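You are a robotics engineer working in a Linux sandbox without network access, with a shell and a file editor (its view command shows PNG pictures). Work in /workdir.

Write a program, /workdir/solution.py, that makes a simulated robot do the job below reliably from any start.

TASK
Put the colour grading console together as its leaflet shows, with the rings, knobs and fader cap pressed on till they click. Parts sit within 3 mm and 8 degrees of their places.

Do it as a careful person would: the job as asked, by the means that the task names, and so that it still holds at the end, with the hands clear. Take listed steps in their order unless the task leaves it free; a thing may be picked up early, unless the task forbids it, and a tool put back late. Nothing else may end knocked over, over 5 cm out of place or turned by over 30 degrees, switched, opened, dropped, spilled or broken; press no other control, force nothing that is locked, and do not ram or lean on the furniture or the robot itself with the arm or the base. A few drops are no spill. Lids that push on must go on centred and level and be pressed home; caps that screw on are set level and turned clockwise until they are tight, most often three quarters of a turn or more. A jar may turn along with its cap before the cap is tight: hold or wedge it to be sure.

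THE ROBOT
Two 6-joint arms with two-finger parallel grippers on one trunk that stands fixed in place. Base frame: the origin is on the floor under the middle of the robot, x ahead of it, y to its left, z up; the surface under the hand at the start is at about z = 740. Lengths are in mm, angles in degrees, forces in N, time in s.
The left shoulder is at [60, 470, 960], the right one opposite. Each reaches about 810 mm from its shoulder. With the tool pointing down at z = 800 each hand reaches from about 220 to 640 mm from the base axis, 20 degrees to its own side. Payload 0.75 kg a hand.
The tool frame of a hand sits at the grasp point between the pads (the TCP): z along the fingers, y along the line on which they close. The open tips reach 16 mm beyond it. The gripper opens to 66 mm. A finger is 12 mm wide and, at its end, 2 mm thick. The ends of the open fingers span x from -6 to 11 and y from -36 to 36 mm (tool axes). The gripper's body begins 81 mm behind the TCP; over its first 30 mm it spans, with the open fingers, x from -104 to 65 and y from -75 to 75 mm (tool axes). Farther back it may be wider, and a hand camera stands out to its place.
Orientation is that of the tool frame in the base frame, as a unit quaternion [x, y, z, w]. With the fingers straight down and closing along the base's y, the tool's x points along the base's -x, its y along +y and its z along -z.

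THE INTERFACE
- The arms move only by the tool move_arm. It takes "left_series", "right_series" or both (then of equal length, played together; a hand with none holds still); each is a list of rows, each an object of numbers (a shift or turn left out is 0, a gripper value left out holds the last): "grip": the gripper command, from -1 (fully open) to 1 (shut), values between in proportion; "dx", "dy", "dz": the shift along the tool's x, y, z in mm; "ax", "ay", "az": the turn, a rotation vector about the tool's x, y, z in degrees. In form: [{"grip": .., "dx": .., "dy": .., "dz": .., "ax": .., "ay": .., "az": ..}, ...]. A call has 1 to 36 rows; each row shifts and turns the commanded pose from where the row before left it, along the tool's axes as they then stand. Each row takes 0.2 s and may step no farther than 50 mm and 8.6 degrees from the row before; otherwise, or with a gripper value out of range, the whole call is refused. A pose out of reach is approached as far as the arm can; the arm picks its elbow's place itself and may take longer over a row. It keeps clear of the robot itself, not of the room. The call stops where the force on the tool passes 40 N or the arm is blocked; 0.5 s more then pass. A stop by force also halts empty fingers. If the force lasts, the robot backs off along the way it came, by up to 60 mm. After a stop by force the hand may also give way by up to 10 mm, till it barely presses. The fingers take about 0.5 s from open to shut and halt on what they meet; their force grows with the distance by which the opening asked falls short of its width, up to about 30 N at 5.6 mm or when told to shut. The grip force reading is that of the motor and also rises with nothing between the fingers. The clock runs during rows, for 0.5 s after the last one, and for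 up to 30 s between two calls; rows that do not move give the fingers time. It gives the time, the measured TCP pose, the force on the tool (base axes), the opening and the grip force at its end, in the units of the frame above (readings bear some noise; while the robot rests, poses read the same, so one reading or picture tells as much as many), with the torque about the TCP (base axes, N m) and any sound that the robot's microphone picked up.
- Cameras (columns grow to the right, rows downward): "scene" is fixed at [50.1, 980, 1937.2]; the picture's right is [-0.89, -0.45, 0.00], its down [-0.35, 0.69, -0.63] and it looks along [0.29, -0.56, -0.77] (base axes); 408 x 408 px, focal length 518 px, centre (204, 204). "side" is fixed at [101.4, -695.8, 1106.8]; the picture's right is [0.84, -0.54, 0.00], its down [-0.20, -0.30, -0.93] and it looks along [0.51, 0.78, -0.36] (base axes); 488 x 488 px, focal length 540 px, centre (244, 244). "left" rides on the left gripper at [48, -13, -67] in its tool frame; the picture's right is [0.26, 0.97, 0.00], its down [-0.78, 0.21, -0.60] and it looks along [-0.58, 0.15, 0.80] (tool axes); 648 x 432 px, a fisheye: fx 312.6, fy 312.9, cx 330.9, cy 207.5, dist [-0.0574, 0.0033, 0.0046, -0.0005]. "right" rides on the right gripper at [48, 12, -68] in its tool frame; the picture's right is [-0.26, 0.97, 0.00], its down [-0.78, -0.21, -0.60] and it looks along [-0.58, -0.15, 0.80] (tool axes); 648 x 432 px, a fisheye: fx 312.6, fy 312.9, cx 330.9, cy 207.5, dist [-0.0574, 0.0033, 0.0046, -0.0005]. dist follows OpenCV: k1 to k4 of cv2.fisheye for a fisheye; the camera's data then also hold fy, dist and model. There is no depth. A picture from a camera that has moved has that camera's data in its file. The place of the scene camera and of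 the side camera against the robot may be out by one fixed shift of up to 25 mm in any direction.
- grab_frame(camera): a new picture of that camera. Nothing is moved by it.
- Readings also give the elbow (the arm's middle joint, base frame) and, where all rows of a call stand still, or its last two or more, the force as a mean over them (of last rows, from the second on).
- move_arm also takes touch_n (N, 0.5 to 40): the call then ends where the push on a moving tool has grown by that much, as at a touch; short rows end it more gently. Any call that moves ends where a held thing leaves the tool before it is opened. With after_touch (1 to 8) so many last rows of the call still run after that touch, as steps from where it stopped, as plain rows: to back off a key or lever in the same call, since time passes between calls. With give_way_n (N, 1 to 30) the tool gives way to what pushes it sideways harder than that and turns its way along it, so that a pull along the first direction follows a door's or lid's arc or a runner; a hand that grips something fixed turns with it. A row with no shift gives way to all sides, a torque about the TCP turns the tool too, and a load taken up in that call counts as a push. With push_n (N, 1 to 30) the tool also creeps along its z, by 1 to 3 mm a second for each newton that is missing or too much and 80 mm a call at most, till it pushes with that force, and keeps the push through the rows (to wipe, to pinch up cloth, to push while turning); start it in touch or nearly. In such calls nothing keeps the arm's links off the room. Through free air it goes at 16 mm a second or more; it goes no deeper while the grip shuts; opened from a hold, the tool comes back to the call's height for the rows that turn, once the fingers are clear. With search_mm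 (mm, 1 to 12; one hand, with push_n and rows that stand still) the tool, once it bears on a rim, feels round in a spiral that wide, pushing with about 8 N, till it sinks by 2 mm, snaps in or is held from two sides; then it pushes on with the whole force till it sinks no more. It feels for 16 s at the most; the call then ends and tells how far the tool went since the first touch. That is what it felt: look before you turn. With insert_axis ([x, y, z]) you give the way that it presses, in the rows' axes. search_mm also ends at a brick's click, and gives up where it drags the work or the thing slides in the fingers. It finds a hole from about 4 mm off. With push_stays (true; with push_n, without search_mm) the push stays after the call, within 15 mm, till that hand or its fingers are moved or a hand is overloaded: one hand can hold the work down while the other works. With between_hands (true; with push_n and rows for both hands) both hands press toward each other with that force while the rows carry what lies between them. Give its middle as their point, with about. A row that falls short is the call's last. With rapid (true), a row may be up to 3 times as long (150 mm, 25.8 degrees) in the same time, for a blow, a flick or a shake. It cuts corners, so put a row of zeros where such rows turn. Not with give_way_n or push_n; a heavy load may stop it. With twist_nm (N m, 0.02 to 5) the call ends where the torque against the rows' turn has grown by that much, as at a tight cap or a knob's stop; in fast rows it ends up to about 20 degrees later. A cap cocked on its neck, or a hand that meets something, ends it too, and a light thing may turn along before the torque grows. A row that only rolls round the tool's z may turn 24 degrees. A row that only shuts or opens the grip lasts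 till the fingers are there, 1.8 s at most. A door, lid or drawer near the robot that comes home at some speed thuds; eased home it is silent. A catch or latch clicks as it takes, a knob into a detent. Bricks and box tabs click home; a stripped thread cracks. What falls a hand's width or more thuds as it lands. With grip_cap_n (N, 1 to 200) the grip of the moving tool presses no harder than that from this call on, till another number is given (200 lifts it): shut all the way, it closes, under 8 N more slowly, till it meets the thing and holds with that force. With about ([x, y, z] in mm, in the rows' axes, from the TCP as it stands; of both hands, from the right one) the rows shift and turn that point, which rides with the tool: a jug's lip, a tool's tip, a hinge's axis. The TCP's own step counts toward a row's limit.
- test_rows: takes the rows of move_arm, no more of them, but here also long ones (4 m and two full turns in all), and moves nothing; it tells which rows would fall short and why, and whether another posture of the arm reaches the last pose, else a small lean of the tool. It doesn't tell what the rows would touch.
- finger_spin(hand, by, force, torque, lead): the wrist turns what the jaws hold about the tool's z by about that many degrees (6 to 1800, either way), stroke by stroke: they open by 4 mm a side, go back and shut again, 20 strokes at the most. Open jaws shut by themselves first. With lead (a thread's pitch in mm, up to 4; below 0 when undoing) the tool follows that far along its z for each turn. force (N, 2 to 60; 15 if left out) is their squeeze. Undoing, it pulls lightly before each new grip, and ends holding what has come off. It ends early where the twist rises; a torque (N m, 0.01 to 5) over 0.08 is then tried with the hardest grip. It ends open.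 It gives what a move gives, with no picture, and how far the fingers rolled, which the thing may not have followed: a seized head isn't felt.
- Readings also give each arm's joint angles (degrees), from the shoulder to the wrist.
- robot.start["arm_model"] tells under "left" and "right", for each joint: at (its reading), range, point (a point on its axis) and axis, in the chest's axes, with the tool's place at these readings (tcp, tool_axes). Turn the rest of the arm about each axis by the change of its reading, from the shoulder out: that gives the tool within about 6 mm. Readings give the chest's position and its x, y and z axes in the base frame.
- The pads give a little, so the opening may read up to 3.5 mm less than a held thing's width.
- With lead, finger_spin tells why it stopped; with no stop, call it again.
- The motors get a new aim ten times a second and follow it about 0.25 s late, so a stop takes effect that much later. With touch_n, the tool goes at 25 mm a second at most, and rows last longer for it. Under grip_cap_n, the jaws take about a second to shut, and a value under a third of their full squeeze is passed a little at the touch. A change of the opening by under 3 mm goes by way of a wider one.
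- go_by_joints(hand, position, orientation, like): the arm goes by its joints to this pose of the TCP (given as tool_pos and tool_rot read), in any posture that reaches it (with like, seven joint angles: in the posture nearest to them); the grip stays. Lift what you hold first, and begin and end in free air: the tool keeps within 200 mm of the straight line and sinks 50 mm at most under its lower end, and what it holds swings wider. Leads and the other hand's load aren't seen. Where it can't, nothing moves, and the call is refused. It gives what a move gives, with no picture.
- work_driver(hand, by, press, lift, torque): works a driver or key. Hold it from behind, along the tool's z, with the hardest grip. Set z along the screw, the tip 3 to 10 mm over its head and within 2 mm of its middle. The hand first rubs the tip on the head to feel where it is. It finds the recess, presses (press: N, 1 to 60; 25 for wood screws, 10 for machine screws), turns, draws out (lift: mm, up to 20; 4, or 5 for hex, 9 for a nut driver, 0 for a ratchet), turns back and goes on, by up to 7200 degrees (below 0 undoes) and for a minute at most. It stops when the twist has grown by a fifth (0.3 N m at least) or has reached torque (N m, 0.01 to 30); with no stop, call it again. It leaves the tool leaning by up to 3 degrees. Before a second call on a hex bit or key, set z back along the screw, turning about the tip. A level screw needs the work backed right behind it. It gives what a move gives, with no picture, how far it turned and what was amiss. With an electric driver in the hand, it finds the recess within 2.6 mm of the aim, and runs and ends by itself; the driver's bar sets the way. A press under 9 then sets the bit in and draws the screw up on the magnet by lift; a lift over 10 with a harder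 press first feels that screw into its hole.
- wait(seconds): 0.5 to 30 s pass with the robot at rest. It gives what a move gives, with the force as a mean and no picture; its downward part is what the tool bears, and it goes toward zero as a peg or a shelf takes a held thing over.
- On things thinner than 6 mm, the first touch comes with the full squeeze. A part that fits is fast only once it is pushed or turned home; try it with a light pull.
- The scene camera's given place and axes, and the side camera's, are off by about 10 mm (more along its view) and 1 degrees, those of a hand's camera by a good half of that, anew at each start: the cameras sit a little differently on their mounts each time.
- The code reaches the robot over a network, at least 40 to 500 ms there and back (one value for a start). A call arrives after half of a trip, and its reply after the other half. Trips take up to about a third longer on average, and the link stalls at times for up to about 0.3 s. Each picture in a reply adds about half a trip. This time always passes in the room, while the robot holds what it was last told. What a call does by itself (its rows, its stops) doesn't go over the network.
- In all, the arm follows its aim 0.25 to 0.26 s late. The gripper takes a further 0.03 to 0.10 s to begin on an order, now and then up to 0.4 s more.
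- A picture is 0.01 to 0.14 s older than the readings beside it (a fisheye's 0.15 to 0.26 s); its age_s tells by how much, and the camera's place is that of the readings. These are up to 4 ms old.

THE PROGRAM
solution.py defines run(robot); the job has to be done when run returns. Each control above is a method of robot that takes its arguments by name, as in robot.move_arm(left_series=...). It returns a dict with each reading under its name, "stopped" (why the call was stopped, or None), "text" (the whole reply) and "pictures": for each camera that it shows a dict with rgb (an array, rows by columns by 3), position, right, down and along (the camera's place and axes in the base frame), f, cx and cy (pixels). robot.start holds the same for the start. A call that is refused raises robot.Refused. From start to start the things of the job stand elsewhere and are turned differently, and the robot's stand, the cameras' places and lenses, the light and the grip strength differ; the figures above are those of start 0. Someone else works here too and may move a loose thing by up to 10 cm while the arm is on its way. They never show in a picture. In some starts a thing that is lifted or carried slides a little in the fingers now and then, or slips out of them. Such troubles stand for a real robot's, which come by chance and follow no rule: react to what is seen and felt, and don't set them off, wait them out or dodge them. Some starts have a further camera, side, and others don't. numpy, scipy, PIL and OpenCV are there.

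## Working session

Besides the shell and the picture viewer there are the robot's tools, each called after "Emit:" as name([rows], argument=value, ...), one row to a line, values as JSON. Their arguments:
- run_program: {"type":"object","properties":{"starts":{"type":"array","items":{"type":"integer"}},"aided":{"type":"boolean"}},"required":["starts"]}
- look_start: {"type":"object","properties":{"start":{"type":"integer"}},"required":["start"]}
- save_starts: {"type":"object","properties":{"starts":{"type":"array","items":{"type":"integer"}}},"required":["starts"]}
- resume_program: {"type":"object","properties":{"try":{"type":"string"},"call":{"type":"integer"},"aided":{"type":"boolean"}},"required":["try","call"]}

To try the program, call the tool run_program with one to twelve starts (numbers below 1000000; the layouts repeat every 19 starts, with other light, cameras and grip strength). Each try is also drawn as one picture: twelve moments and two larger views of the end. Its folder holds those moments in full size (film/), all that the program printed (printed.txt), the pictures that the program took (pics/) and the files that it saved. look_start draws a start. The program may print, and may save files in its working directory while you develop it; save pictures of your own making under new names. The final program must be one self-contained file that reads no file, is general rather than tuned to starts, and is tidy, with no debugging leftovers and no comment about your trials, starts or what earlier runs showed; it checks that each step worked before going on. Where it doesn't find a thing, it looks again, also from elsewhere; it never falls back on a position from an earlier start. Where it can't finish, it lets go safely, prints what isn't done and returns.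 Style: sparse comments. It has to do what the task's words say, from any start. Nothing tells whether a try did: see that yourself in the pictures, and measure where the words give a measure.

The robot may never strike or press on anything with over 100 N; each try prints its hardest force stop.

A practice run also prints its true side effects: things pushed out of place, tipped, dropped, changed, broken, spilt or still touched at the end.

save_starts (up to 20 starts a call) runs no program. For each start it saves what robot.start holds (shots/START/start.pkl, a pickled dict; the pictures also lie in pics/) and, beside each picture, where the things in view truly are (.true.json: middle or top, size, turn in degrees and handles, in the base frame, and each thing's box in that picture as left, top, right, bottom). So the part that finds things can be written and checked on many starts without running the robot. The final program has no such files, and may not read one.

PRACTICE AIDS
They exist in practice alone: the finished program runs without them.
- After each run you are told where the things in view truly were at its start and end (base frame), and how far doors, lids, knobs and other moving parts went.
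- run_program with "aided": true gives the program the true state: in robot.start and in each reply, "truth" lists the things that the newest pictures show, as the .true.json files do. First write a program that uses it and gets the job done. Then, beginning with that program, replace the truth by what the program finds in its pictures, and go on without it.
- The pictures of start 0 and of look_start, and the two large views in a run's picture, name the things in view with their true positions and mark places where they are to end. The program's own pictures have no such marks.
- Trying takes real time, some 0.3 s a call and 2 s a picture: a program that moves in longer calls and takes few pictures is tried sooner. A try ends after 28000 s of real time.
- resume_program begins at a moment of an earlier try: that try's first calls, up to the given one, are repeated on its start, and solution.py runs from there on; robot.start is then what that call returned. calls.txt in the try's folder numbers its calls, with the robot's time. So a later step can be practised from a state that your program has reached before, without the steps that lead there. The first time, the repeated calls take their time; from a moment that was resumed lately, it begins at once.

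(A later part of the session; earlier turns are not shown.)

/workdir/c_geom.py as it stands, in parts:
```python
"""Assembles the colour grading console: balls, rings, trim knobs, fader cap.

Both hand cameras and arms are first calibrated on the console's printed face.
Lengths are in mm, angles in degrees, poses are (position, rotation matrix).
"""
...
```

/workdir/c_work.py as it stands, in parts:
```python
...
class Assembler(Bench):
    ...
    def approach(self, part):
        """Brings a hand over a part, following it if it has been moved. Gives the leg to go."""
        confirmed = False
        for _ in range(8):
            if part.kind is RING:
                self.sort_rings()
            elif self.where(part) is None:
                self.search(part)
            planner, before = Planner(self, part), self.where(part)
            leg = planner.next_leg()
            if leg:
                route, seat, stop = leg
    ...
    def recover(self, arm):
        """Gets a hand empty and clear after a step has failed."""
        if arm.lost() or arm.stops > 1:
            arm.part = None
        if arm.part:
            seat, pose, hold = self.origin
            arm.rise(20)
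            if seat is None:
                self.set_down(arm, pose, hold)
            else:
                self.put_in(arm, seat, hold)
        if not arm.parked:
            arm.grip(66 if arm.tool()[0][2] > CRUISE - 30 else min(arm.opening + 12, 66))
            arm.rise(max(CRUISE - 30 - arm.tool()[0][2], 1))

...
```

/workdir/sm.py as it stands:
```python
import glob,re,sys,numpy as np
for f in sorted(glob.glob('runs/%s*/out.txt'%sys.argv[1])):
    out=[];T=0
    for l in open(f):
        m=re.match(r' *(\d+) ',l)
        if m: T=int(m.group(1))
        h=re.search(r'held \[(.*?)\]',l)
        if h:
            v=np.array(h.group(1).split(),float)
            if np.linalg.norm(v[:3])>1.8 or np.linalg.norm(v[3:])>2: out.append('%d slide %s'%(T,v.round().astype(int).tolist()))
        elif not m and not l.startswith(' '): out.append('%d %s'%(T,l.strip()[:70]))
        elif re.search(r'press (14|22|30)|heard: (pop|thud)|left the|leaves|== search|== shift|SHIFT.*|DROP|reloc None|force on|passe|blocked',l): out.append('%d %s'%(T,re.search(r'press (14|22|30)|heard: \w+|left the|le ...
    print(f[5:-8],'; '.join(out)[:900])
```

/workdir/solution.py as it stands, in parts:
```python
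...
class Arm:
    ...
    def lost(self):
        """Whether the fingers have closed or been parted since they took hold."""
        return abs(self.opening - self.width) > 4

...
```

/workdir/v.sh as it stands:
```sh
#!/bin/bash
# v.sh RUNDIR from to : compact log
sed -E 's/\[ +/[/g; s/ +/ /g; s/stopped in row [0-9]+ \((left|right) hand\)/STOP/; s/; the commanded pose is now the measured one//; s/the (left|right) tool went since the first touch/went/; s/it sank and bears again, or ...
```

Emit:
run_program(starts=[153,154,155,156,157,158,159,160,161,162,163,164])

```text
start 153: the program ran to its end; ended at 752 s after 536 calls; force stops 0; side effects: none; picture: runs/021_start153/film.png
truly, at the start (base frame, mm): grading console case middle [481.0, -88.0, 763.0], turned -100.0 degrees; trackball middle [388.0, 125.0, 765.0], turned -92.0 degrees; trackball middle [458.0, 122.0, 765.0], turned -92.0 degrees; trackball middle [528.0, 120.0, 765.0], turned -92.0 degrees; black trackball ring middle [624.0, -304.0, 749.0], turned 98.0 degrees; grey trackball ring middle [412.0, -320.0, 749.0], turned 111.0 degrees; white trackball ring middle [544.0, -337.0, 749.0], turned 88.0 degrees; red trim knob middle [527.0, 234.0, 749.0], turned 53.0 degrees; green trim knob middle [622.0, 129.0, 749.0], turned 106.0 degrees; blue trim knob middle [445.0, 199.0, 749.0], turned 87.0 degrees; yellow fader cap middle [690.0, 153.0, 749.0], turned -23.0 degrees; ball rest middle [458.0, 122.0, 744.0], turned -92.0 degrees
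truly, at the end (base frame, mm): grading console case middle [481.0, -88.0, 763.0], turned -100.0 degrees; trackball middle [469.0, 11.0, 783.0], turned -99.0 degrees; trackball middle [434.0, -175.0, 783.0], turned -110.0 degrees; trackball middle [452.0, -82.0, 783.0], turned -110.0 degrees; black trackball ring middle [468.0, 11.0, 781.0], turned 130.0 degrees; grey trackball ring middle [451.0, -82.0, 781.0], turned 132.0 degrees; white trackball ring middle [434.0, -176.0, 781.0], turned 110.0 degrees; red trim knob middle [553.0, 19.0, 784.0], turned 38.0 degrees; green trim knob middle [545.0, -28.0, 784.0], turned 69.0 degrees; blue trim knob middle [536.0, -76.0, 784.0], turned 104.0 degrees; yellow fader cap middle [512.0, -203.0, 784.0], turned -101.0 degrees; white guide roller middle [433.0, -540.0, 752.0], turned -90.0 degrees; brass thumb nut middle [440.0, -475.0, 747.0], turned 90.0 degrees; white guide roller middle [491.0, -540.0, 752.0], turned -90.0 degrees; brass thumb nut middle [500.0, -475.0, 747.0], turned 90.0 degrees; steel sprocket middle [556.0, -540.0, 752.0], turned -65.0 degrees

start 154: the program ran to its end; ended at 605 s after 525 calls; force stops 0; side effects: none; picture: runs/021_start154/film.png
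truly, at the start (base frame, mm): grading console case middle [537.0, -79.0, 763.0], turned -92.0 degrees; trackball middle [398.0, 132.0, 765.0], turned -89.0 degrees; trackball middle [468.0, 133.0, 765.0], turned -89.0 degrees; trackball middle [538.0, 134.0, 765.0], turned -89.0 degrees; black trackball ring middle [644.0, -349.0, 749.0], turned 88.0 degrees; grey trackball ring middle [309.0, -248.0, 749.0], turned 75.0 degrees; white trackball ring middle [397.0, -307.0, 749.0], turned 81.0 degrees; red trim knob middle [495.0, 191.0, 749.0], turned 96.0 degrees; green trim knob middle [562.0, 200.0, 749.0], turned 92.0 degrees; blue trim knob middle [440.0, 192.0, 749.0], turned 70.0 degrees; yellow fader cap middle [536.0, 242.0, 749.0], turned -4.0 degrees; ball rest middle [468.0, 133.0, 744.0], turned -89.0 degrees; brass thumb nut middle [440.0, -475.0, 747.0], turned 90.0 degrees; brass thumb nut middle [500.0, -475.0, 747.0], turned 90.0 degrees; red film gate middle [575.0, -468.0, 760.0], turned -5.0 degrees
truly, at the end (base frame, mm): grading console case middle [537.0, -79.0, 763.0], turned -92.0 degrees; trackball middle [507.0, -78.0, 783.0], turned -107.0 degrees; trackball middle [504.0, -173.0, 783.0], turned -110.0 degrees; trackball middle [511.0, 17.0, 783.0], turned -99.0 degrees; black trackball ring middle [511.0, 17.0, 781.0], turned 123.0 degrees; grey trackball ring middle [508.0, -78.0, 781.0], turned 75.0 degrees; white trackball ring middle [504.0, -173.0, 781.0], turned 89.0 degrees; red trim knob middle [594.0, 37.0, 784.0], turned 86.0 degrees; green trim knob middle [592.0, -11.0, 784.0], turned 38.0 degrees; blue trim knob middle [590.0, -59.0, 784.0], turned 39.0 degrees; yellow fader cap middle [586.0, -189.0, 784.0],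 turned 88.0 degrees; brass thumb nut middle [440.0, -475.0, 747.0], turned 90.0 degrees; white guide roller middle [433.0, -540.0, 752.0], turned -90.0 degrees; white guide roller middle [491.0, -540.0, 752.0], turned -90.0 degrees; brass thumb nut middle [500.0, -475.0, 747.0], turned 90.0 degrees; steel sprocket middle [556.0, -540.0, 752.0], turned -65.0 degrees

start 155: the program ran to its end; ended at 640 s after 477 calls; force stops 0; side effects: none; picture: runs/021_start155/film.png
truly, at the start (base frame, mm): grading console case middle [547.0, -92.0, 763.0], turned -80.0 degrees; trackball middle [437.0, 131.0, 765.0], turned -95.0 degrees; trackball middle [507.0, 126.0, 765.0], turned -95.0 degrees; trackball middle [576.0, 120.0, 765.0], turned -95.0 degrees; black trackball ring middle [621.0, -339.0, 749.0], turned 79.0 degrees; grey trackball ring middle [332.0, -270.0, 749.0], turned 97.0 degrees; white trackball ring middle [486.0, -343.0, 749.0], turned 104.0 degrees; red trim knob middle [643.0, 198.0, 749.0], turned 125.0 degrees; green trim knob middle [577.0, 202.0, 749.0], turned 77.0 degrees; blue trim knob middle [358.0, 103.0, 749.0], turned 94.0 degrees; yellow fader cap middle [529.0, 231.0, 749.0], turned 2.0 degrees; ball rest middle [507.0, 126.0, 744.0], turned -95.0 degrees; brass thumb nut middle [440.0, -475.0, 747.0], turned 90.0 degrees; brass thumb nut middle [500.0, -475.0, 747.0], turned 90.0 degrees
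truly, at the end (base frame, mm): grading console case middle [547.0, -92.0, 763.0], turned -80.0 degrees; trackball middle [534.0, -191.0, 783.0], turned -123.0 degrees; trackball middle [518.0, -98.0, 783.0], turned -110.0 degrees; trackball middle [501.0, -4.0, 783.0], turned -107.0 degrees; black trackball ring middle [502.0, -4.0, 781.0], turned 112.0 degrees; grey trackball ring middle [518.0, -97.0, 781.0], turned 100.0 degrees; white trackball ring middle [534.0, -191.0, 781.0], turned 118.0 degrees; red trim knob middle [579.0, 33.0, 784.0], turned 110.0 degrees; green trim knob middle [587.0, -15.0, 784.0], turned 27.0 degrees; blue trim knob middle [595.0, -62.0, 784.0], turned 68.0 degrees; yellow fader cap middle [617.0, -190.0, 784.0], turned -80.0 degrees; brass thumb nut middle [440.0, -475.0, 747.0], turned 90.0 degrees; white guide roller middle [433.0, -540.0, 752.0], turned -90.0 degrees; white guide roller middle [491.0, -540.0, 752.0], turned -90.0 degrees; brass thumb nut middle [500.0, -475.0, 747.0], turned 90.0 degrees; steel sprocket middle [556.0, -540.0, 752.0], turned -65.0 degrees

start 156: the program ran to its end; ended at 746 s after 511 calls; force stops 0; side effects: none; picture: runs/021_start156/film.png
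truly, at the start (base frame, mm): grading console case middle [505.0, -86.0, 763.0], turned -78.0 degrees; trackball middle [465.0, 128.0, 765.0], turned -91.0 degrees; trackball middle [535.0, 127.0, 765.0], turned -91.0 degrees; trackball middle [605.0, 126.0, 765.0], turned -91.0 degrees; black trackball ring middle [688.0, -298.0, 749.0], turned 106.0 degrees; grey trackball ring middle [411.0, -319.0, 749.0], turned 110.0 degrees; white trackball ring middle [549.0, -346.0, 749.0], turned 69.0 degrees; red trim knob middle [559.0, 234.0, 749.0], turned 103.0 degrees; green trim knob middle [515.0, 211.0, 749.0], turned 75.0 degrees; blue trim knob middle [438.0, 232.0, 749.0], turned 110.0 degrees; yellow fader cap middle [621.0, 200.0, 749.0], turned 22.0 degrees; brass thumb nut middle [440.0, -475.0, 747.0], turned 90.0 degrees; brass thumb nut middle [500.0, -475.0, 747.0], turned 90.0 degrees; red film gate middle [575.0, -468.0, 760.0], turned -5.0 degrees; white guide roller middle [433.0, -540.0, 752.0], turned -90.0 degrees
truly, at the end (base frame, mm): grading console case middle [505.0, -86.0, 763.0], turned -78.0 degrees; trackball middle [495.0, -185.0, 783.0], turned -117.0 degrees; trackball middle [475.0, -92.0, 783.0], turned -108.0 degrees; trackball middle [457.0, 2.0, 783.0], turned -108.0 degrees; black trackball ring middle [456.0, 1.0, 781.0], turned 140.0 degrees; grey trackball ring middle [476.0, -92.0, 781.0], turned 130.0 degrees; white trackball ring middle [495.0, -185.0, 781.0], turned 88.0 degrees; red trim knob middle [532.0, 40.0, 784.0], turned 133.0 degrees; green trim knob middle [542.0, -7.0, 784.0], turned 60.0 degrees; blue trim knob middle [552.0, -54.0, 784.0], turned 59.0 degrees; yellow fader cap middle [578.0, -181.0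, 784.0], turned -78.0 degrees; brass thumb nut middle [440.0, -475.0, 747.0], turned 90.0 degrees; white guide roller middle [433.0, -540.0, 752.0], turned -90.0 degrees; white guide roller middle [491.0, -540.0, 752.0], turned -90.0 degrees; brass thumb nut middle [500.0, -475.0, 747.0], turned 90.0 degrees; steel sprocket middle [556.0, -540.0, 752.0], turned -65.0 degrees

start 157: the program ran to its end; ended at 593 s after 498 calls; force stops 2, the hardest at 40 N; side effects: none; picture: runs/021_start157/film.png
truly, at the start (base frame, mm): grading console case middle [504.0, -76.0, 763.0], turned -88.0 degrees; trackball middle [457.0, 127.0, 765.0], turned -88.0 degrees; trackball middle [527.0, 130.0, 765.0], turned -88.0 degrees; trackball middle [597.0, 133.0, 765.0], turned -88.0 degrees; black trackball ring middle [634.0, -309.0, 749.0], turned 70.0 degrees; grey trackball ring middle [446.0, -344.0, 749.0], turned 84.0 degrees; white trackball ring middle [546.0, -346.0, 749.0], turned 97.0 degrees; red trim knob middle [472.0, 226.0, 749.0], turned 86.0 degrees; green trim knob middle [520.0, 203.0, 749.0], turned 68.0 degrees; blue trim knob middle [432.0, 197.0, 749.0], turned 79.0 degrees; yellow fader cap middle [622.0, 220.0, 749.0], turned 1.0 degrees; ball rest middle [527.0, 130.0, 744.0], turned -88.0 degrees; brass thumb nut middle [440.0, -475.0, 747.0], turned 90.0 degrees
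truly, at the end (base frame, mm): grading console case middle [504.0, -76.0, 763.0], turned -88.0 degrees; trackball middle [477.0, -172.0, 783.0], turned -108.0 degrees; trackball middle [473.0, -77.0, 783.0], turned -105.0 degrees; trackball middle [470.0, 18.0, 783.0], turned -105.0 degrees; black trackball ring middle [470.0, 18.0, 781.0], turned 105.0 degrees; grey trackball ring middle [474.0, -77.0, 781.0], turned 111.0 degrees; white trackball ring middle [477.0, -172.0, 781.0], turned 118.0 degrees; red trim knob middle [551.0, 44.0, 784.0], turned 75.0 degrees; green trim knob middle [553.0, -4.0, 784.0], turned 23.0 degrees; blue trim knob middle [555.0, -52.0, 784.0], turned 38.0 degrees; yellow fader cap middle [559.0, -182.0, 784.0], turned -89.0 degrees; brass thumb nut middle [440.0, -475.0, 747.0], turned 90.0 degrees; white guide roller middle [433.0, -540.0, 752.0], turned -90.0 degrees; white guide roller middle [491.0, -540.0, 752.0], turned -90.0 degrees; brass thumb nut middle [500.0, -475.0, 747.0], turned 90.0 degrees; steel sprocket middle [556.0, -540.0, 752.0], turned -65.0 degrees

start 158: the program ran to its end; ended at 574 s after 441 calls; force stops 1, the hardest at 40 N; side effects: none; picture: runs/021_start158/film.png
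truly, at the start (base frame, mm): grading console case middle [518.0, -43.0, 763.0], turned -74.0 degrees; trackball middle [506.0, 175.0, 765.0], turned -90.0 degrees; trackball middle [576.0, 175.0, 765.0], turned -90.0 degrees; trackball middle [646.0, 175.0, 765.0], turned -90.0 degrees; black trackball ring middle [685.0, -282.0, 749.0], turned 89.0 degrees; grey trackball ring middle [449.0, -280.0, 749.0], turned 79.0 degrees; white trackball ring middle [584.0, -285.0, 749.0], turned 117.0 degrees; red trim knob middle [429.0, 233.0, 749.0], turned 122.0 degrees; green trim knob middle [628.0, 284.0, 749.0], turned 110.0 degrees; blue trim knob middle [494.0, 269.0, 749.0], turned 66.0 degrees; yellow fader cap middle [550.0, 278.0, 749.0], turned 2.0 degrees; ball rest middle [576.0, 175.0, 744.0], turned -90.0 degrees; brass thumb nut middle [490.0, -425.0, 747.0], turned 90.0 degrees
truly, at the end (base frame, mm): grading console case middle [518.0, -43.0, 763.0], turned -74.0 degrees; trackball middle [515.0, -143.0, 783.0], turned -119.0 degrees; trackball middle [489.0, -52.0, 783.0], turned -114.0 degrees; trackball middle [462.0, 40.0, 783.0], turned -107.0 degrees; black trackball ring middle [462.0, 39.0, 781.0], turned 125.0 degrees; grey trackball ring middle [489.0, -52.0, 781.0], turned 97.0 degrees; white trackball ring middle [515.0, -143.0, 781.0], turned 136.0 degrees; red trim knob middle [534.0, 84.0, 784.0], turned 116.0 degrees; green trim knob middle [548.0, 38.0, 784.0], turned 86.0 degrees; blue trim knob middle [561.0, -8.0, 784.0], turned 46.0 degrees; yellow fader cap middle [598.0, -133.0, 784.0], turned -74.0 degrees; white guide roller middle [483.0, -490.0, 752.0], turned -90.0 degrees; brass thumb nut middle [490.0, -425.0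, 747.0], turned 90.0 degrees; white guide roller middle [541.0, -490.0, 752.0], turned -90.0 degrees; brass thumb nut middle [550.0, -425.0, 747.0], turned 90.0 degrees; steel sprocket middle [606.0, -490.0, 752.0], turned -65.0 degrees

start 159: the program ran to its end; ended at 631 s after 476 calls; force stops 1, the hardest at 40 N; side effects: none; picture: runs/021_start159/film.png
truly, at the start (base frame, mm): grading console case middle [532.0, -95.0, 763.0], turned -104.0 degrees; trackball middle [462.0, 126.0, 765.0], turned -90.0 degrees; trackball middle [532.0, 126.0, 765.0], turned -90.0 degrees; trackball middle [602.0, 126.0, 765.0], turned -90.0 degrees; black trackball ring middle [629.0, -332.0, 749.0], turned 99.0 degrees; grey trackball ring middle [326.0, -292.0, 749.0], turned 113.0 degrees; white trackball ring middle [497.0, -322.0, 749.0], turned 78.0 degrees; red trim knob middle [384.0, 117.0, 749.0], turned 60.0 degrees; green trim knob middle [663.0, 161.0, 749.0], turned 72.0 degrees; blue trim knob middle [414.0, 198.0, 749.0], turned 108.0 degrees; yellow fader cap middle [617.0, 239.0, 749.0], turned -42.0 degrees
truly, at the end (base frame, mm): grading console case middle [450.0, -93.0, 763.0], turned -102.0 degrees; trackball middle [402.0, -180.0, 783.0], turned -18.0 degrees; trackball middle [420.0, -86.0, 783.0], turned -112.0 degrees; trackball middle [440.0, 7.0, 783.0], turned -110.0 degrees; black trackball ring middle [440.0, 6.0, 781.0], turned 133.0 degrees; grey trackball ring middle [421.0, -87.0, 781.0], turned 126.0 degrees; white trackball ring middle [401.0, -180.0, 781.0], turned 100.0 degrees; red trim knob middle [525.0, 12.0, 784.0], turned 63.0 degrees; green trim knob middle [515.0, -35.0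, 784.0], turned 83.0 degrees; blue trim knob middle [506.0, -82.0, 784.0], turned 63.0 degrees; yellow fader cap middle [479.0, -209.0, 784.0], turned -102.0 degrees; brass thumb nut middle [440.0, -475.0, 747.0], turned 90.0 degrees; white guide roller middle [433.0, -540.0, 752.0], turned -90.0 degrees; white guide roller middle [491.0, -540.0, 752.0], turned -90.0 degrees; brass thumb nut middle [500.0, -475.0, 747.0], turned 90.0 degrees; steel sprocket middle [556.0, -540.0, 752.0], turned -65.0 degrees

start 160: the program ran to its end; ended at 609 s after 499 calls; force stops 1, the hardest at 40 N; side effects: none; picture: runs/021_start160/film.png
truly, at the start (base frame, mm): grading console case middle [514.0, -92.0, 763.0], turned -94.0 degrees; trackball middle [451.0, 113.0, 765.0], turned -84.0 degrees; trackball middle [521.0, 121.0, 765.0], turned -84.0 degrees; trackball middle [590.0, 128.0, 765.0], turned -84.0 degrees; black trackball ring middle [696.0, -292.0, 749.0], turned 81.0 degrees; grey trackball ring middle [328.0, -227.0, 749.0], turned 108.0 degrees; white trackball ring middle [544.0, -352.0, 749.0], turned 70.0 degrees; red trim knob middle [507.0, 217.0, 749.0], turned 80.0 degrees; green trim knob middle [550.0, 208.0, 749.0], turned 104.0 degrees; blue trim knob middle [434.0, 233.0, 749.0], turned 60.0 degrees; yellow fader cap middle [611.0, 225.0, 749.0], turned -6.0 degrees; ball rest middle [521.0, 121.0, 744.0], turned -84.0 degrees
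truly, at the end (base frame, mm): grading console case middle [514.0, -92.0, 763.0], turned -94.0 degrees; trackball middle [477.0, -185.0, 783.0], turned -105.0 degrees; trackball middle [483.0, -90.0, 783.0], turned -99.0 degrees; trackball middle [489.0, 6.0, 783.0], turned -101.0 degrees; black trackball ring middle [490.0, 5.0, 781.0], turned 113.0 degrees; grey trackball ring middle [484.0, -90.0, 781.0], turned 107.0 degrees; white trackball ring middle [478.0, -185.0, 781.0], turned 91.0 degrees; red trim knob middle [573.0, 23.0, 784.0], turned 71.0 degrees; green trim knob middle [570.0, -25.0, 784.0], turned 54.0 degrees; blue trim knob middle [567.0, -73.0, 784.0], turned 12.0 degrees; yellow fader cap middle [559.0, -203.0, 784.0], turned -94.0 degrees; brass thumb nut middle [440.0, -475.0, 747.0], turned 90.0 degrees; white guide roller middle [433.0, -540.0, 752.0], turned -90.0 degrees; white guide roller middle [491.0, -540.0, 752.0], turned -90.0 degrees; brass thumb nut middle [500.0, -475.0, 747.0], turned 90.0 degrees; steel sprocket middle [556.0, -540.0, 752.0], turned -65.0 degrees

start 161: the program ran to its end; ended at 716 s after 468 calls; force stops 0; side effects: none; picture: runs/021_start161/film.png
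truly, at the start (base frame, mm): grading console case middle [497.0, -95.0, 763.0], turned -100.0 degrees; trackball middle [466.0, 133.0, 765.0], turned -93.0 degrees; trackball middle [536.0, 129.0, 765.0], turned -93.0 degrees; trackball middle [606.0, 125.0, 765.0], turned -93.0 degrees; black trackball ring middle [664.0, -211.0, 749.0], turned 92.0 degrees; grey trackball ring middle [402.0, -321.0, 749.0], turned 83.0 degrees; white trackball ring middle [563.0, -322.0, 749.0], turned 62.0 degrees; red trim knob middle [506.0, 234.0, 749.0], turned 115.0 degrees; green trim knob middle [573.0, 190.0, 749.0], turned 77.0 degrees; blue trim knob middle [352.0, 87.0, 749.0], turned 87.0 degrees; yellow fader cap middle [683.0, 172.0, 749.0], turned -43.0 degrees; ball rest middle [536.0, 129.0, 744.0], turned -93.0 degrees; brass thumb nut middle [440.0, -475.0, 747.0], turned 90.0 degrees
truly, at the end (base frame, mm): grading console case middle [497.0, -95.0, 763.0], turned -100.0 degrees; trackball middle [451.0, -183.0, 783.0], turned -113.0 degrees; trackball middle [468.0, -89.0, 783.0], turned -112.0 degrees; trackball middle [484.0, 4.0, 783.0], turned -109.0 degrees; black trackball ring middle [484.0, 4.0, 781.0], turned 117.0 degrees; grey trackball ring middle [467.0, -90.0, 781.0], turned 103.0 degrees; white trackball ring middle [451.0, -183.0, 781.0], turned 82.0 degrees; red trim knob middle [569.0, 12.0, 784.0], turned 101.0 degrees; green trim knob middle [560.0, -35.0, 784.0], turned 35.0 degrees; blue trim knob middle [552.0, -82.0, 784.0], turned 65.0 degrees; yellow fader cap middle [529.0, -210.0, 784.0], turned -100.0 degrees; white guide roller middle [433.0, -540.0, 752.0], turned -90.0 degrees; brass thumb nut middle [440.0, -475.0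, 747.0], turned 90.0 degrees; white guide roller middle [491.0, -540.0, 752.0], turned -90.0 degrees; brass thumb nut middle [500.0, -475.0, 747.0], turned 90.0 degrees; steel sprocket middle [556.0, -540.0, 752.0], turned -65.0 degrees

start 162: the program ran to its end; ended at 775 s after 517 calls; force stops 0; side effects: none; picture: runs/021_start162/film.png
truly, at the start (base frame, mm): grading console case middle [504.0, -103.0, 763.0], turned -96.0 degrees; trackball middle [485.0, 121.0, 765.0], turned -93.0 degrees; trackball middle [555.0, 117.0, 765.0], turned -93.0 degrees; trackball middle [625.0, 113.0, 765.0], turned -93.0 degrees; black trackball ring middle [657.0, -262.0, 749.0], turned 61.0 degrees; grey trackball ring middle [352.0, -240.0, 749.0], turned 86.0 degrees; white trackball ring middle [486.0, -305.0, 749.0], turned 90.0 degrees; red trim knob middle [400.0, 143.0, 749.0], turned 54.0 degrees; green trim knob middle [583.0, 199.0, 749.0], turned 84.0 degrees; blue trim knob middle [501.0, 222.0, 749.0], turned 53.0 degrees; yellow fader cap middle [674.0, 196.0, 749.0], turned 6.0 degrees; brass thumb nut middle [440.0, -475.0, 747.0], turned 90.0 degrees; brass thumb nut middle [500.0, -475.0, 747.0], turned 90.0 degrees; red film gate middle [575.0, -468.0, 760.0], turned -5.0 degrees; white guide roller middle [433.0, -540.0, 752.0], turned -90.0 degrees; white guide roller middle [491.0, -540.0, 752.0], turned -90.0 degrees
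truly, at the end (base frame, mm): grading console case middle [504.0, -103.0, 763.0], turned -96.0 degrees; trackball middle [464.0, -195.0, 783.0], turned -115.0 degrees; trackball middle [474.0, -100.0, 783.0], turned -114.0 degrees; trackball middle [483.0, -5.0, 783.0], turned -111.0 degrees; black trackball ring middle [483.0, -6.0, 781.0], turned 89.0 degrees; grey trackball ring middle [474.0, -100.0, 781.0], turned 90.0 degrees; white trackball ring middle [465.0, -195.0, 781.0], turned 103.0 degrees; red trim knob middle [567.0, 9.0, 784.0], turned 58.0 degrees; green trim knob middle [562.0, -39.0, 784.0], turned 35.0 degrees; blue trim knob middle [558.0, -86.0, 784.0], turned 1.0 degrees; yellow fader cap middle [545.0, -216.0, 784.0], turned -95.0 degrees; white guide roller middle [433.0, -540.0, 752.0], turned -90.0 degrees; brass thumb nut middle [440.0, -475.0, 747.0], turned 90.0 degrees; white guide roller middle [491.0, -540.0, 752.0], turned -90.0 degrees; brass thumb nut middle [500.0, -475.0, 747.0], turned 90.0 degrees; steel sprocket middle [556.0, -540.0, 752.0], turned -65.0 degrees

start 163: the program ran to its end; ended at 673 s after 486 calls; force stops 0; side effects: none; picture: runs/021_start163/film.png
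truly, at the start (base frame, mm): grading console case middle [477.0, -95.0, 763.0], turned -79.0 degrees; trackball middle [477.0, 123.0, 765.0], turned -89.0 degrees; trackball middle [547.0, 124.0, 765.0], turned -89.0 degrees; trackball middle [617.0, 126.0, 765.0], turned -89.0 degrees; black trackball ring middle [651.0, -289.0, 749.0], turned 92.0 degrees; grey trackball ring middle [419.0, -325.0, 749.0], turned 92.0 degrees; white trackball ring middle [565.0, -333.0, 749.0], turned 74.0 degrees; red trim knob middle [488.0, 204.0, 749.0], turned 104.0 degrees; green trim knob middle [541.0, 187.0, 749.0], turned 104.0 degrees; blue trim knob middle [549.0, 238.0, 749.0], turned 57.0 degrees; yellow fader cap middle [688.0, 210.0, 749.0], turned -5.0 degrees; ball rest middle [547.0, 124.0, 744.0], turned -89.0 degrees; brass thumb nut middle [440.0, -475.0, 747.0], turned 90.0 degrees; brass thumb nut middle [500.0, -475.0, 747.0], turned 90.0 degrees; red film gate middle [575.0, -468.0, 760.0], turned -5.0 degrees; white guide roller middle [433.0, -540.0, 752.0], turned -90.0 degrees
truly, at the end (base frame, mm): grading console case middle [477.0, -95.0, 763.0], turned -79.0 degrees; trackball middle [466.0, -193.0, 783.0], turned -118.0 degrees; trackball middle [448.0, -100.0, 783.0], turned -110.0 degrees; trackball middle [429.0, -7.0, 783.0], turned -110.0 degrees; black trackball ring middle [429.0, -7.0, 781.0], turned 127.0 degrees; grey trackball ring middle [447.0, -100.0, 781.0], turned 114.0 degrees; white trackball ring middle [466.0, -194.0, 781.0], turned 93.0 degrees; red trim knob middle [505.0, 31.0, 784.0], turned 92.0 degrees; green trim knob middle [514.0, -16.0, 784.0], turned 119.0 degrees; blue trim knob middle [524.0, -63.0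, 784.0], turned -1.0 degrees; yellow fader cap middle [549.0, -190.0, 784.0], turned -79.0 degrees; brass thumb nut middle [440.0, -475.0, 747.0], turned 90.0 degrees; white guide roller middle [433.0, -540.0, 752.0], turned -90.0 degrees; white guide roller middle [491.0, -540.0, 752.0], turned -90.0 degrees; brass thumb nut middle [500.0, -475.0, 747.0], turned 90.0 degrees; steel sprocket middle [556.0, -540.0, 752.0], turned -65.0 degrees

start 164: the program ran to its end; ended at 634 s after 465 calls; force stops 0; side effects: none; picture: runs/021_start164/film.png
truly, at the start (base frame, mm): grading console case middle [488.0, -106.0, 763.0], turned -94.0 degrees; trackball middle [531.0, 129.0, 765.0], turned -99.0 degrees; trackball middle [600.0, 118.0, 765.0], turned -99.0 degrees; trackball middle [669.0, 107.0, 765.0], turned -99.0 degrees; black trackball ring middle [676.0, -240.0, 749.0], turned 95.0 degrees; grey trackball ring middle [326.0, -256.0, 749.0], turned 85.0 degrees; white trackball ring middle [585.0, -328.0, 749.0], turned 110.0 degrees; red trim knob middle [439.0, 228.0, 749.0], turned 72.0 degrees; green trim knob middle [540.0, 236.0, 749.0], turned 112.0 degrees; blue trim knob middle [413.0, 95.0, 749.0], turned 67.0 degrees; yellow fader cap middle [620.0, 224.0, 749.0], turned -30.0 degrees; brass thumb nut middle [440.0, -475.0, 747.0], turned 90.0 degrees; ball rest middle [600.0, 118.0, 744.0], turned -99.0 degrees; brass thumb nut middle [500.0, -475.0, 747.0], turned 90.0 degrees; red film gate middle [575.0, -468.0, 760.0], turned -5.0 degrees; white guide roller middle [433.0, -540.0, 752.0], turned -90.0 degrees
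truly, at the end (base frame, mm): grading console case middle [488.0, -106.0, 763.0], turned -94.0 degrees; trackball middle [452.0, -199.0, 783.0], turned -129.0 degrees; trackball middle [458.0, -104.0, 783.0], turned -121.0 degrees; trackball middle [465.0, -9.0, 783.0], turned -118.0 degrees; black trackball ring middle [465.0, -9.0, 781.0], turned 124.0 degrees; grey trackball ring middle [458.0, -104.0, 781.0], turned 89.0 degrees; white trackball ring middle [452.0, -199.0, 781.0], turned 129.0 degrees; red trim knob middle [548.0, 8.0, 784.0], turned 61.0 degrees; green trim knob middle [545.0, -40.0, 784.0], turned 65.0 degrees; blue trim knob middle [541.0, -88.0, 784.0], turned 48.0 degrees; yellow fader cap middle [533.0, -217.0, 784.0], turned -94.0 degrees; white guide roller middle [433.0, -540.0, 752.0], turned -90.0 degrees; brass thumb nut middle [440.0, -475.0, 747.0], turned 90.0 degrees; white guide roller middle [491.0, -540.0, 752.0], turned -90.0 degrees; brass thumb nut middle [500.0, -475.0, 747.0], turned 90.0 degrees; steel sprocket middle [556.0, -540.0, 752.0], turned -65.0 degrees
```

```bash
cd /workdir && python sm.py 021 | sed -E 's/stopped in row [0-9]+ \((left|right) hand\): the force[^;]*/STOP/g; s/ +/ /g' | cut -c1-700; grep -h cpu runs/021*/out.txt | tr '\n' ' '
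```

```text
021_start153 141 right trackball: the fingers missed it; 144 SHIFT [-16.2 -98.1 1. ]; 326 SHIFT [ -4.2 73.2 -10.2]; 520 press 14; 570 reloc None; 634 search fader cap; 674 slide [2, 0, 1, 0, 0, -1]; 747 The console is assembled.
021_start154 300 SHIFT [-56.3 19.1 -6.2]; 352 slide [-1, 0, 3, 0, 0, 0]; 434 press 14; 517 press 14; 601 The console is assembled.
021_start155 184 middle trackball: the fingers missed it; 550 slide [-2, 0, 2, 0, 0, 0]; 634 The console is assembled.
021_start156 392 reloc None; 546 SHIFT [-72.9 61.3 -10.8]; 579 SHIFT [-59.2 68.4 -7.1]; 636 press 14; 740 The console is assembled.
021_start157 159 SHIFT [-75. -23.9 -5.2]; 412 heard: snap; 480 heard: snap; 588 The console is assembled.
021_start158 284 SHIFT [ -7.1 -49.5 -4.3]; 437 heard: snap; 506 SHIFT [-45.8 -14.3 -0.9]; 568 The console is assembled.
021_start159 287 heard: snap; 308 SHIFT [-18.9 -79.1 -7. ]; 384 SHIFT [-33.3 53.7 -11.4]; 409 search green knob; 429 SHIFT [-23.7 -36.9 10.7]; 625 The console is assembled.
021_start160 209 search white ring; 369 press 14; 432 heard: snap; 604 The console is assembled.
021_start161 439 SHIFT [64.5 53.1 10.8]; 709 The console is assembled.
021_start162 110 reloc None; 242 slide [1, 0, -2, 0, 0, 0]; 489 press 14; 770 The console is assembled.
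021_start163 148 right trackball: the fingers missed it; 540 search fader cap; 626 SHIFT [-72.5 -52.9 -0.5]; 668 The console is assembled.
021_start164 628 The console is assembled.
  752 cpu 44.93243371 pics 111 calls 536   605 cpu 44.377518031 pics 106 calls 525   640 cpu 42.841072796 pics 99 calls 477   746 cpu 43.615517409 pics 108 calls 511   593 cpu 37.354876508 pics 103 calls 498   574 cpu 47.860057162 pics 95 calls 441   631 cpu 46.666742541 pics 101 calls 476   609 cpu 43.858813752 pics 101 calls 499   716 cpu 33.054905458 pics 99 calls 468   775 cpu 46.116209546 pics 106 calls 517   673 cpu 36.969644466 pics 102 calls 486   634 cpu 32.110688543 pics 97 calls 465 
```

```bash
cd /workdir; mkdir -p bak6 && cp c_*.py bak6/; for s in 157 158 159 160; do ./v.sh 021_start$s 0 9999 230 | grep -B2 -A1 "passed its" | cut -c1-230; done | head -24; sed -n 70,100p c_pic.py; cat c_fing.py; sed -n 38,150p c_find.py
```

```text
 409 #79 con [-0.0 0.2 0.8 -0.1] hits 59 0.97 part off [-2.7 0.1 12.7]
 410 seek (14, 5) call 364
 412 r went: [0.4, 0.1, -0.8] | heard: snap | STOP: the force on the tool passed its limit at 40 N (the readings are from after the stop); the commanded pose is now the measur op 21.2 at [548.2 -12.0 790.6] F [8.2 6.6 5.6]
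 412 seat error [-0.6 1.2 -0.8] True
--
 476 #89 con [-0.2 0.4 -0.3 0.0 ] hits 61 0.78 part off [-0.6 -2.0 14.2]
 477 seek (14, 5) call 422
 480 r went: [-0.2, -0.1, -0.7] | heard: snap | STOP: the force on the tool passed its limit at 40 N (the readings are from after the stop); the commanded pose is now the meas op 20.6 at [549.6 -59.0 790.2] F [-14.7 -10.0 -0.6]
 480 seat error [0.0 0.0 0.6] True
 430 #80 con [0.1 0.1 0.3 0.0 ] hits 92 0.91 part off [-0.5 -1.0 15.2]
 430 seek (14, 5) call 362
 437 l went: [0.0, 0.1, -10.4] | heard: snap | STOP: the force on the tool passed its limit at 40 N (the readings are from after the stop); the commanded pose is now the measure op 20.6 at [555.1 -7.3 789.1] F [3.9 -2.8 2.7]
 437 seat error [1.0 -1.2 -0.7] True
 284 #50 con [0.3 0.1 -0.2 -0.0 ] hits 173 0.84 part off [-0.9 0.1 10.4]
 284 seek (14, 5) call 214
 287 r went: [0.1, -0.3, -0.9] | heard: snap | STOP: the force on the tool passed its limit at 40 N (the readings are from after the stop); the commanded pose is now the measu op 55.9 at [442.8 2.6 793.7] F [8.2 10.3 4.3]
 287 seat error [0.0 -0.2 -0.5] True
 428 #77 con [-0.2 0.0 -0.2 0.1] hits 36 0.71 part off [0.2 -2.1 12.4]
 429 seek (14, 5) call 365
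 432 r went: [-0.1, 0.1, -1.0] | heard: snap | STOP: the force on the tool passed its limit at 40 N (the readings are from after the stop); the commanded pose is now the measu op 21.1 at [568.1 -29.7 793.6] F [14.9 10.9 4.4]
 432 seat error [0.8 0.5 -1.3] True
    across = 1.5 * normals[:, None, ::-1] * [1, -1]
    profile = (sample(image, line) + sample(image, line + across) + sample(image, line - across)) / 3
    profile = profile.reshape(len(at), len(s), -1)
    step = profile[:, :-4] - profile[:, 4:]
    step = (step[:, :-2] + 2 * step[:, 1:-1] + step[:, 2:]) / 4
    g = np.linalg.norm(step, axis=2) if contrast is None else (step * unit(contrast)[..., None, :]).sum(2)
    s = s[3:-3]
    i, k = np.arange(len(at)), np.argmax((g * np.exp(-0.5 * (s / reach) ** 2))[:, 1:-1], 1) + 1
    a, b, c = g[i, k - 1], g[i, k], g[i, k + 1]
    shift = s[k] + 0.5 * np.clip(0.5 * (a - c) / np.minimum(a - 2 * b + c, -1e-6), -0.5, 0.5)
    return at + shift[:, None] * normals, (b >= a) & (b >= c) & (b > least)


def robust_fit(miss, x, stiffness, scale, home=None):
    """Gauss-Newton with Cauchy weights, x tied to `home`. Gives x, the misses and the information."""
    home = x if home is None else home
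    r = miss(x)
    J = np.stack([(miss(x + 1e-3 * e) - r) / 1e-3 for e in np.eye(len(x))], 1)
    prior, step = np.diag(np.asarray(stiffness, float) ** 2), np.zeros(len(x))
    for soft in (4, 2, 1, 1, 1, 1):
        w = 1 / (1 + ((r + J @ step) / (soft * scale)) ** 2)
        info = J.T @ (J * w[:, None])
        step = -np.linalg.solve(info + prior, J.T @ (w * r) + prior @ (x - home))
    return x + step, miss(x + step), info


# ---------------------------------------------------------------- the fingers
# Corners in the tool's frame, with y counted outwards from the pad.

TIP_BACK, TIP_FRONT = vec(8.12, 0.65, 17.92), vec(-1.69, 0.03, 16.44)
ROOT_BACK, ROOT_FRONT = vec(18.38, 24.54, -35), vec(-23.86, 6.14, -45)
FINGER_BULK = ([TIP_BACK, TIP_FRONT, ROOT_BACK, ROOT_FRONT, (8, 3, 17), (15, -1, -35), (-22, -1, -35)],
               [ROOT_BACK, ROOT_FRONT, (15, -1, -35), (24, 0, -50), (28, 29, -42), (36, 30, -52), (36, 0, -62),
                (36, 32, -70), (-40, 25, -80), (-40, 0, -80)])


def on_finger(points, side, opening):
    return np.asarray(points, float) * [1, side, 1] + [0, side * opening / 2, 0]


def finger_edges(opening):
    found = []
    for side in (-1, 1):
        for a, b, n, outward, t0, t1 in ((TIP_BACK, ROOT_BACK, 16, (1, 1, 0.6), 0.04, 1),
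                                         (TIP_FRONT, ROOT_FRONT, 18, (-1, -0.3, 0.2), 0.04, 1),
                                         (TIP_BACK, TIP_FRONT, 4, (0, 0, 1), 0.15, 0.85)):
            found.append((on_finger(span(a + (b - a) * t0, a + (b - a) * t1, n), side, opening),
                          np.tile(on_finger(unit(b - a), side, 0), (n, 1)), np.tile(on_finger(outward, side, 0), (n, 1))))
    return [np.vstack(column) for column in zip(*found)]


def finger_mask(picture, mount, opening, margin):
    mask = np.zeros(picture.lens.shape, np.uint8)
    for side in (-1, 1):
        for bulk in FINGER_BULK:
            corners = on_finger(bulk, side, opening)
            points = np.vstack([span(a, b, 6) for a in corners for b in corners])
            cv2.fillConvexPoly(mask, cv2.convexHull(picture.pixels(points, mount).round().astype(np.int32)), 1)
    return cv2.dilate(mask, disc(margin)) > 0


def mount_guesses(views, mount, count=10):
    """Shifts of the camera that lay the fingers' outlines on edges in some (picture, opening)."""
    steps = np.arange(-19, 19.1, 1.0)
    shifts = np.stack(np.meshgrid(steps, steps, steps, indexing="ij"), -1).reshape(-1, 3)
    shifts = shifts[np.linalg.norm(shifts, axis=1) < 19.5]
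    score = -(shifts ** 2).sum(1) * 1e-4 * len(views)
    for picture, opening in views:
        points, along, outward = (a[::2] for a in finger_edges(opening))
        normals = picture.normals(points, along, outward, mount)[1]
        at = picture.pixels(points - shifts[:, None], mount)
        grey = cv2.GaussianBlur(np.log(picture.rgb.mean(2) + 25), (0, 0), 1.5)
        dx, dy = (sample(cv2.Sobel(grey, -1, *d, scale=1 / 8), at) for d in ((1, 0), (0, 1)))
        across, slant = abs(dx * normals[:, 0] + dy * normals[:, 1]), abs(dx * normals[:, 1] - dy * normals[:, 0])
        score += np.tanh(np.maximum(across - slant, 0) / 0.06).mean(1)
    for _ in range(count):
        best = shifts[score.argmax()]
        score[np.linalg.norm(shifts - best, axis=1) < 3.5] = -np.inf
        yield best


def fit_fingers(views, mount, shift):
    """The camera's mount from the fingers' edges. Gives the share of edges found, the mount and the information."""
    x = np.r_[shift, 0, 0, 0]
    for reach in (4, 3, 2, 2):
        seen = []
        for picture, opening in views:
            points, along, outward = finger_edges(opening)
            at, normals = picture.normals(points, along, outward, nudge(mount, x))
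            edge, good = find_edges(picture.rgb, at, normals, reach, least=15)
            seen.append((picture, points[good], edge[good], normals[good]))
        x, miss, info = robust_fit(
            lambda v: np.concatenate([((p.pixels(a, nudge(mount, v)) - e) * n).sum(1) for p, a, e, n in seen]),
            x, vec(0.05, 0.05, 0.05, 0.8, 0.8, 0.8) * len(views) ** 0.5, max(0.3, reach / 7), np.zeros(6))
    return (abs(miss) < 0.8).sum() / len(points) / len(views), nudge(mount, x), info / len(views)


def likely_spots(picture, camera, kind, z, guide):
    """Where such a part may stand at height z, best first."""
    cell, shape = 1.5, kind.shape
    xs, ys = (np.arange(-360, 360, cell) + c for c in camera[0][:2])
    height = z + (shape.height if kind is RING else shape.middle[2])
    x, y = np.meshgrid(xs, ys, indexing="ij")
    at = picture.pixels(np.stack([x, y, np.full_like(x, height)], -1), camera)
    seen = picture.shows(at) & (np.hypot(x - camera[0][0], y - camera[0][1]) < 1.7 * (camera[0][2] - height))
    if kind is RING:
        view = cv2.GaussianBlur(np.log(sample(picture.rgb, at) + 30), (0, 0), 0.8)
        slope = cv2.Sobel(view, -1, 0, 1, scale=1 / 8) + 1j * cv2.Sobel(view, -1, 1, 0, scale=1 / 8)
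        edge = (slope ** 2).mean(2)
        edge = edge / (abs(edge) + 0.03 ** 2) * seen
        k = np.arange(-22, 23) * cell
        k = k[:, None] + 1j * k + 1e-6
        rims = sum(np.exp(-0.5 * ((abs(k) - r) / 1.2) ** 2) / r for r in (shape.hole, shape.radius - 1))
        rims = rims * (k / abs(k)) ** 2 / rims.sum()
        score, least = cv2.filter2D(edge.real, -1, rims.real) + cv2.filter2D(edge.imag, -1, rims.imag), 0.12
    else:
        score, least = cv2.GaussianBlur(np.clip(sample(guide, at), 0, 1) * seen, (0, 0), kind.width / 4 / cell), 0.2
    score = score.astype(np.float32)
    i, j = np.nonzero((score >= cv2.dilate(score, np.ones((15, 15)))) & (score > least))
    return [vec(xs[i[k]], ys[j[k]], z) for k in np.argsort(-score[i, j])[:12]]


def blobs_around(picture, guide, pixel, size, scale):
    """Outlines of the patch of colour at a pixel, by several thresholds. `size` is its radius, `scale` pixels per mm."""
    v, u = np.ogrid[:guide.shape[0], :guide.shape[1]]
    away = np.hypot(u - pixel[0], v - pixel[1]) / size
    core, around = (away < 0.6) & picture.free, (away > 1.4) & (away < 2.2) & picture.free
    if core.sum() < 10 or around.sum() < 30:
        return
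    low, high = np.percentile(guide[around], 60), np.percentile(guide[core], 75)
    usual = guide > max(low, -0.1) + np.clip(0.4 * (high - low), 0.15, 0.3)
    burnt = (picture.rgb[..., 0] > 243) & (picture.rgb[..., 0] > picture.rgb[..., 1] - 3)
    for mask in (usual | burnt, usual, guide > low + 0.08, guide > (low + 2 * high) / 3):
        mask = (mask & picture.free & (away < 2.2)).astype(np.uint8)
        mask = cv2.morphologyEx(mask, cv2.MORPH_CLOSE, disc(int(1.5 + 0.7 * scale)))
        labels = cv2.connectedComponents(cv2.morphologyEx(mask, cv2.MORPH_OPEN, disc(int(1.5 + 1.5 * scale))))[1]
        counts = np.bincount(labels[core], minlength=2)[1:]
        if counts.max() > 0.3 * core.sum():
            mask &= cv2.dilate((labels == 1 + counts.argmax()).astype(np.uint8), disc(2))
            yield max(cv2.findContours(mask, cv2.RETR_EXTERNAL, cv2.CHAIN_APPROX_NONE)[0], key=len)[:, 0].astype(float)


def fit_blob(picture, camera, shape, pose, outline, stiffness):
    """Fits a part's pose to how far a patch reaches in each direction.

    Gives the pose, the misfit in mm and the share of directions that nothing hides.
    """
    ways = circle(32)[:, :2]
    ends = outline[(outline @ ways.T).argmax(0)]
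    clear = picture.shows(ends, cv2.erode(picture.free.astype(np.uint8), disc(3)) > 0)
    scale = picture.focal[0] / np.linalg.norm(pose[0] - camera[0])

    def miss(x):
        eye = chain(inverse(shape.nudged(pose, x)), camera)
        over = (picture.pixels(shape.silhouette(eye[0]), eye) @ ways.T).max(0) - (ends * ways).sum(1)
        return np.where(clear, over, np.minimum(over, 0))

    x = np.zeros(6)
    for _ in range(4):
        x, left, _ = robust_fit(miss, x, stiffness + shape.locks, 1.5 * scale, np.zeros(6))
    left = left - clear * np.clip(left.sum() / max(clear.sum(), 1), -1, 1)
    return shape.nudged(pose, x), np.sqrt((left ** 2).sum() / max(clear.sum(), 1)) / scale, clear.mean()


Sighting = namedtuple("Sighting", "pose misfit visible")


def examine(picture, camera, kind, starts, guide):
    """The best fit of a part from these starting poses."""
    shape, stiffness = kind.shape, vec(0.02, 0.02, 1 if kind in (BALL, RING) else 4, 30, 30, 0.01)
    middle = chain(starts[0], (shape.middle, np.eye(3)))[0]
    scale = picture.focal[0] / np.linalg.norm(middle - camera[0])
    best = Sighting(starts[0], 9.0, 0.0)
    if guide is not None:
        for outline in blobs_around(picture, guide, picture.pixels(middle, camera), shape.size * scale, scale):
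            fits = [Sighting(*fit_blob(picture, camera, shape, start, outline, stiffness)) for start in starts]
            best = min([best] + fits, key=lambda fit: fit.misfit)
            if best.misfit < 0.6:
                return best
    if kind is RING or kind is CAP and best.visible:
        pose, share, visible = fit_shape(picture, camera, shape, best.pose, stiffness, (2 * scale + 2, 3, 2, 2), 3.0)
        best = min(best, Sighting(pose, (2.6 if kind is RING else 4) * (1 - share), visible), key=lambda fit: fit.misfit)
    return best


def find_parts(picture, camera, kind, z, allowed):
    """Sightings of all that may be a part of this kind standing at height z, best first."""
    guide, found = likeness(picture, kind), []
    yaws = range(0, 180, 45 if kind is CAP else 180)
    fits = [examine(picture, camera, kind, [flat_pose(*spot, yaw) for yaw in yaws], guide)
            for spot in filter(allowed, likely_spots(picture, camera, kind, z, guide))]
    for seen in sorted(fits, key=lambda seen: seen.misfit):
        if seen.misfit < 1.7 and seen.visible > 0.6 and all(distance(seen.pose, other.pose) > 15 for other in found):
            found.append(seen)
    return found


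def ring_shade(picture, camera, pose):
    """The log of a ring's brightness over that of the table round it, with a bonus where it is burnt out."""
    def brightness(points):
        at = picture.pixels(points, camera)
        return np.median(sample(picture.rgb, at[None])[0][picture.shows(at)].mean(1)) + 1

    top, table = brightness(pose[0] + 23 * circle(48) + 18 * UP), brightness(pose[0] + 48 * circle(48))
    return np.log(top / table) + 0.01 * max(top - 235, 0)
```

```bash
cd /workdir && python - <<'E'
s=open('c_work.py').read()
s=s.replace('''        confirmed = False
        for _ in range(8):''','''        confirmed = False   # its place, by a look from elsewhere
        for _ in range(8):''')
s=s.replace('''        if arm.lost() or arm.stops > 1:
''','''        if arm.lost() or arm.stops > 1:   # gone, or caught on something that bears it
''')
open('c_work.py','w').write(s)
s=open('c_geom.py').read()
s=s.replace('''"""Assembles the colour grading console: balls, rings, trim knobs, fader cap.

Both hand cameras and arms are first calibrated on the console's printed face.
''','''"""Assembles the colour grading console in its leaflet's order: balls, rings, trim knobs, fader cap.

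Both hand cameras and arms are first calibrated on the console's printed face. Each part is then
found, lined up with its seat by the hand's camera and pressed on till it is heard to click.
''')
open('c_geom.py','w').write(s)
E
cat $(cat parts.txt) > solution.py; python -m py_compile solution.py; python chk.py solution.py; wc solution.py; grep -n "#" solution.py | cut -c1-170; grep -n "print(" solution.py | cut -c1-140; tail -c 200 solution.py | cat -A | tail -2; cp solution.py final1.py
```

```text
undefined {}
unused ['run'] []
attrs? []
long []
 1636  9331 76806 solution.py
91:# ---------------------------------------------------------------- pictures
186:# ---------------------------------------------------------------- the console
187:# Its frame: origin in the middle of the face, x towards HIGHLIGHTS, y towards the knobs.
190:MIDDLE = vec(490, -30, TABLE + FACE_HEIGHT)   # of the work area, where the cameras look for it first
327:# ---------------------------------------------------------------- the fingers
328:# Corners in the tool's frame, with y counted outwards from the pad.
398:# ---------------------------------------------------------------- kinematics
457:# ---------------------------------------------------------------- calibration
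543:# ---------------------------------------------------------------- moving an arm
545:REACH = 598.0     # from shoulder to wrist
547:PAD = vec(3, 0, 17)     # between the fingertips, in the tool's frame
560:    SLACK = vec(0.1, 1.1, 0.35, 0.2, 0.2, 0.2)   # how far friction holds each joint behind its aim
561:    DROOP = vec(0, 1.3, 0, 0, 0.2, 0)            # and how far its weight takes it beyond
563:    SPRING = 250e3                               # of the shoulder, in N mm per radian
568:        self.part, self.held, self.width = None, None, 0.0   # what it holds, its pose in the hand, the opening on it
779:# ---------------------------------------------------------------- the loose parts
780:# A part's frame has its origin in the middle of its underside; a ball's is at its centre.
787:        self.locks = 50.0 * np.isin(np.arange(6), unseen)   # turns that don't show are not fitted
870:        self.pinch = pinch      # height in the part's frame at which the pads cross its axis
871:        self.seated = seated    # its height over the face when it is home
872:        self.meets = meets      # and where it first touches
1012:# ---------------------------------------------------------------- what is where
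1017:        self.pose = None     # where it was last seen loose
1018:        self.sits = None     # the seat that it is in, if any
1019:        self.shades = []     # a ring's shade in each close look
1020:        self.doubted = None  # where the fingers didn't find it
1035:        self.phantoms = []   # kinds and poses that a close look didn't bear out
1228:# ---------------------------------------------------------------- choosing how to hold a part
1232:LEAST_PLAY = vec(4, 1.5, 4, 4, 4, 4)   # between each joint and the ends of its range
1287:            skew, roll = max(abs(roll) - 166, 0), np.clip(roll, -166, 166)   # the closing jaws square a cap up
1344:# ---------------------------------------------------------------- picking and placing
1346:IN_HAND = vec(0.5, 0.5, 2, 3, 3, 3)   # how stiffly a held part's pose is tied to the last
1354:        self.origin = None   # the seat, pose and hold from which the held part was taken
1364:        confirmed = False   # its place, by a look from elsewhere
1403:        elif not (part.doubted and distance(part.doubted, pose) < 3):   # unless it was found here once more
1519:            except Trouble:   # it has caught on its seat, so it can be let go and pressed home
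1554:        radius, heights = (9, (12, 17)) if part.kind is BALL else (2.5, (2, 6, 10))   # a knob covers its shaft
1560:        if arm.lost() or arm.stops > 1:   # gone, or caught on something that bears it
1547:            print(f"{part.name}: pressed hard, but no click was heard")
1589:                print(f"{part.name}: {trouble}")
1615:                print(f"{part.name}: not seen in its seat")
1625:                    print(f"{arm.side} hand: {reason}")
1633:        print(f"Stopped: {reason}")
1636:    print("Not done: " + ", ".join(undone) if undone else "The console is assembled.")
    undone = [part.name for part in job.parts if not part.home()]$
    print("Not done: " + ", ".join(undone) if undone else "The console is assembled.")$
```

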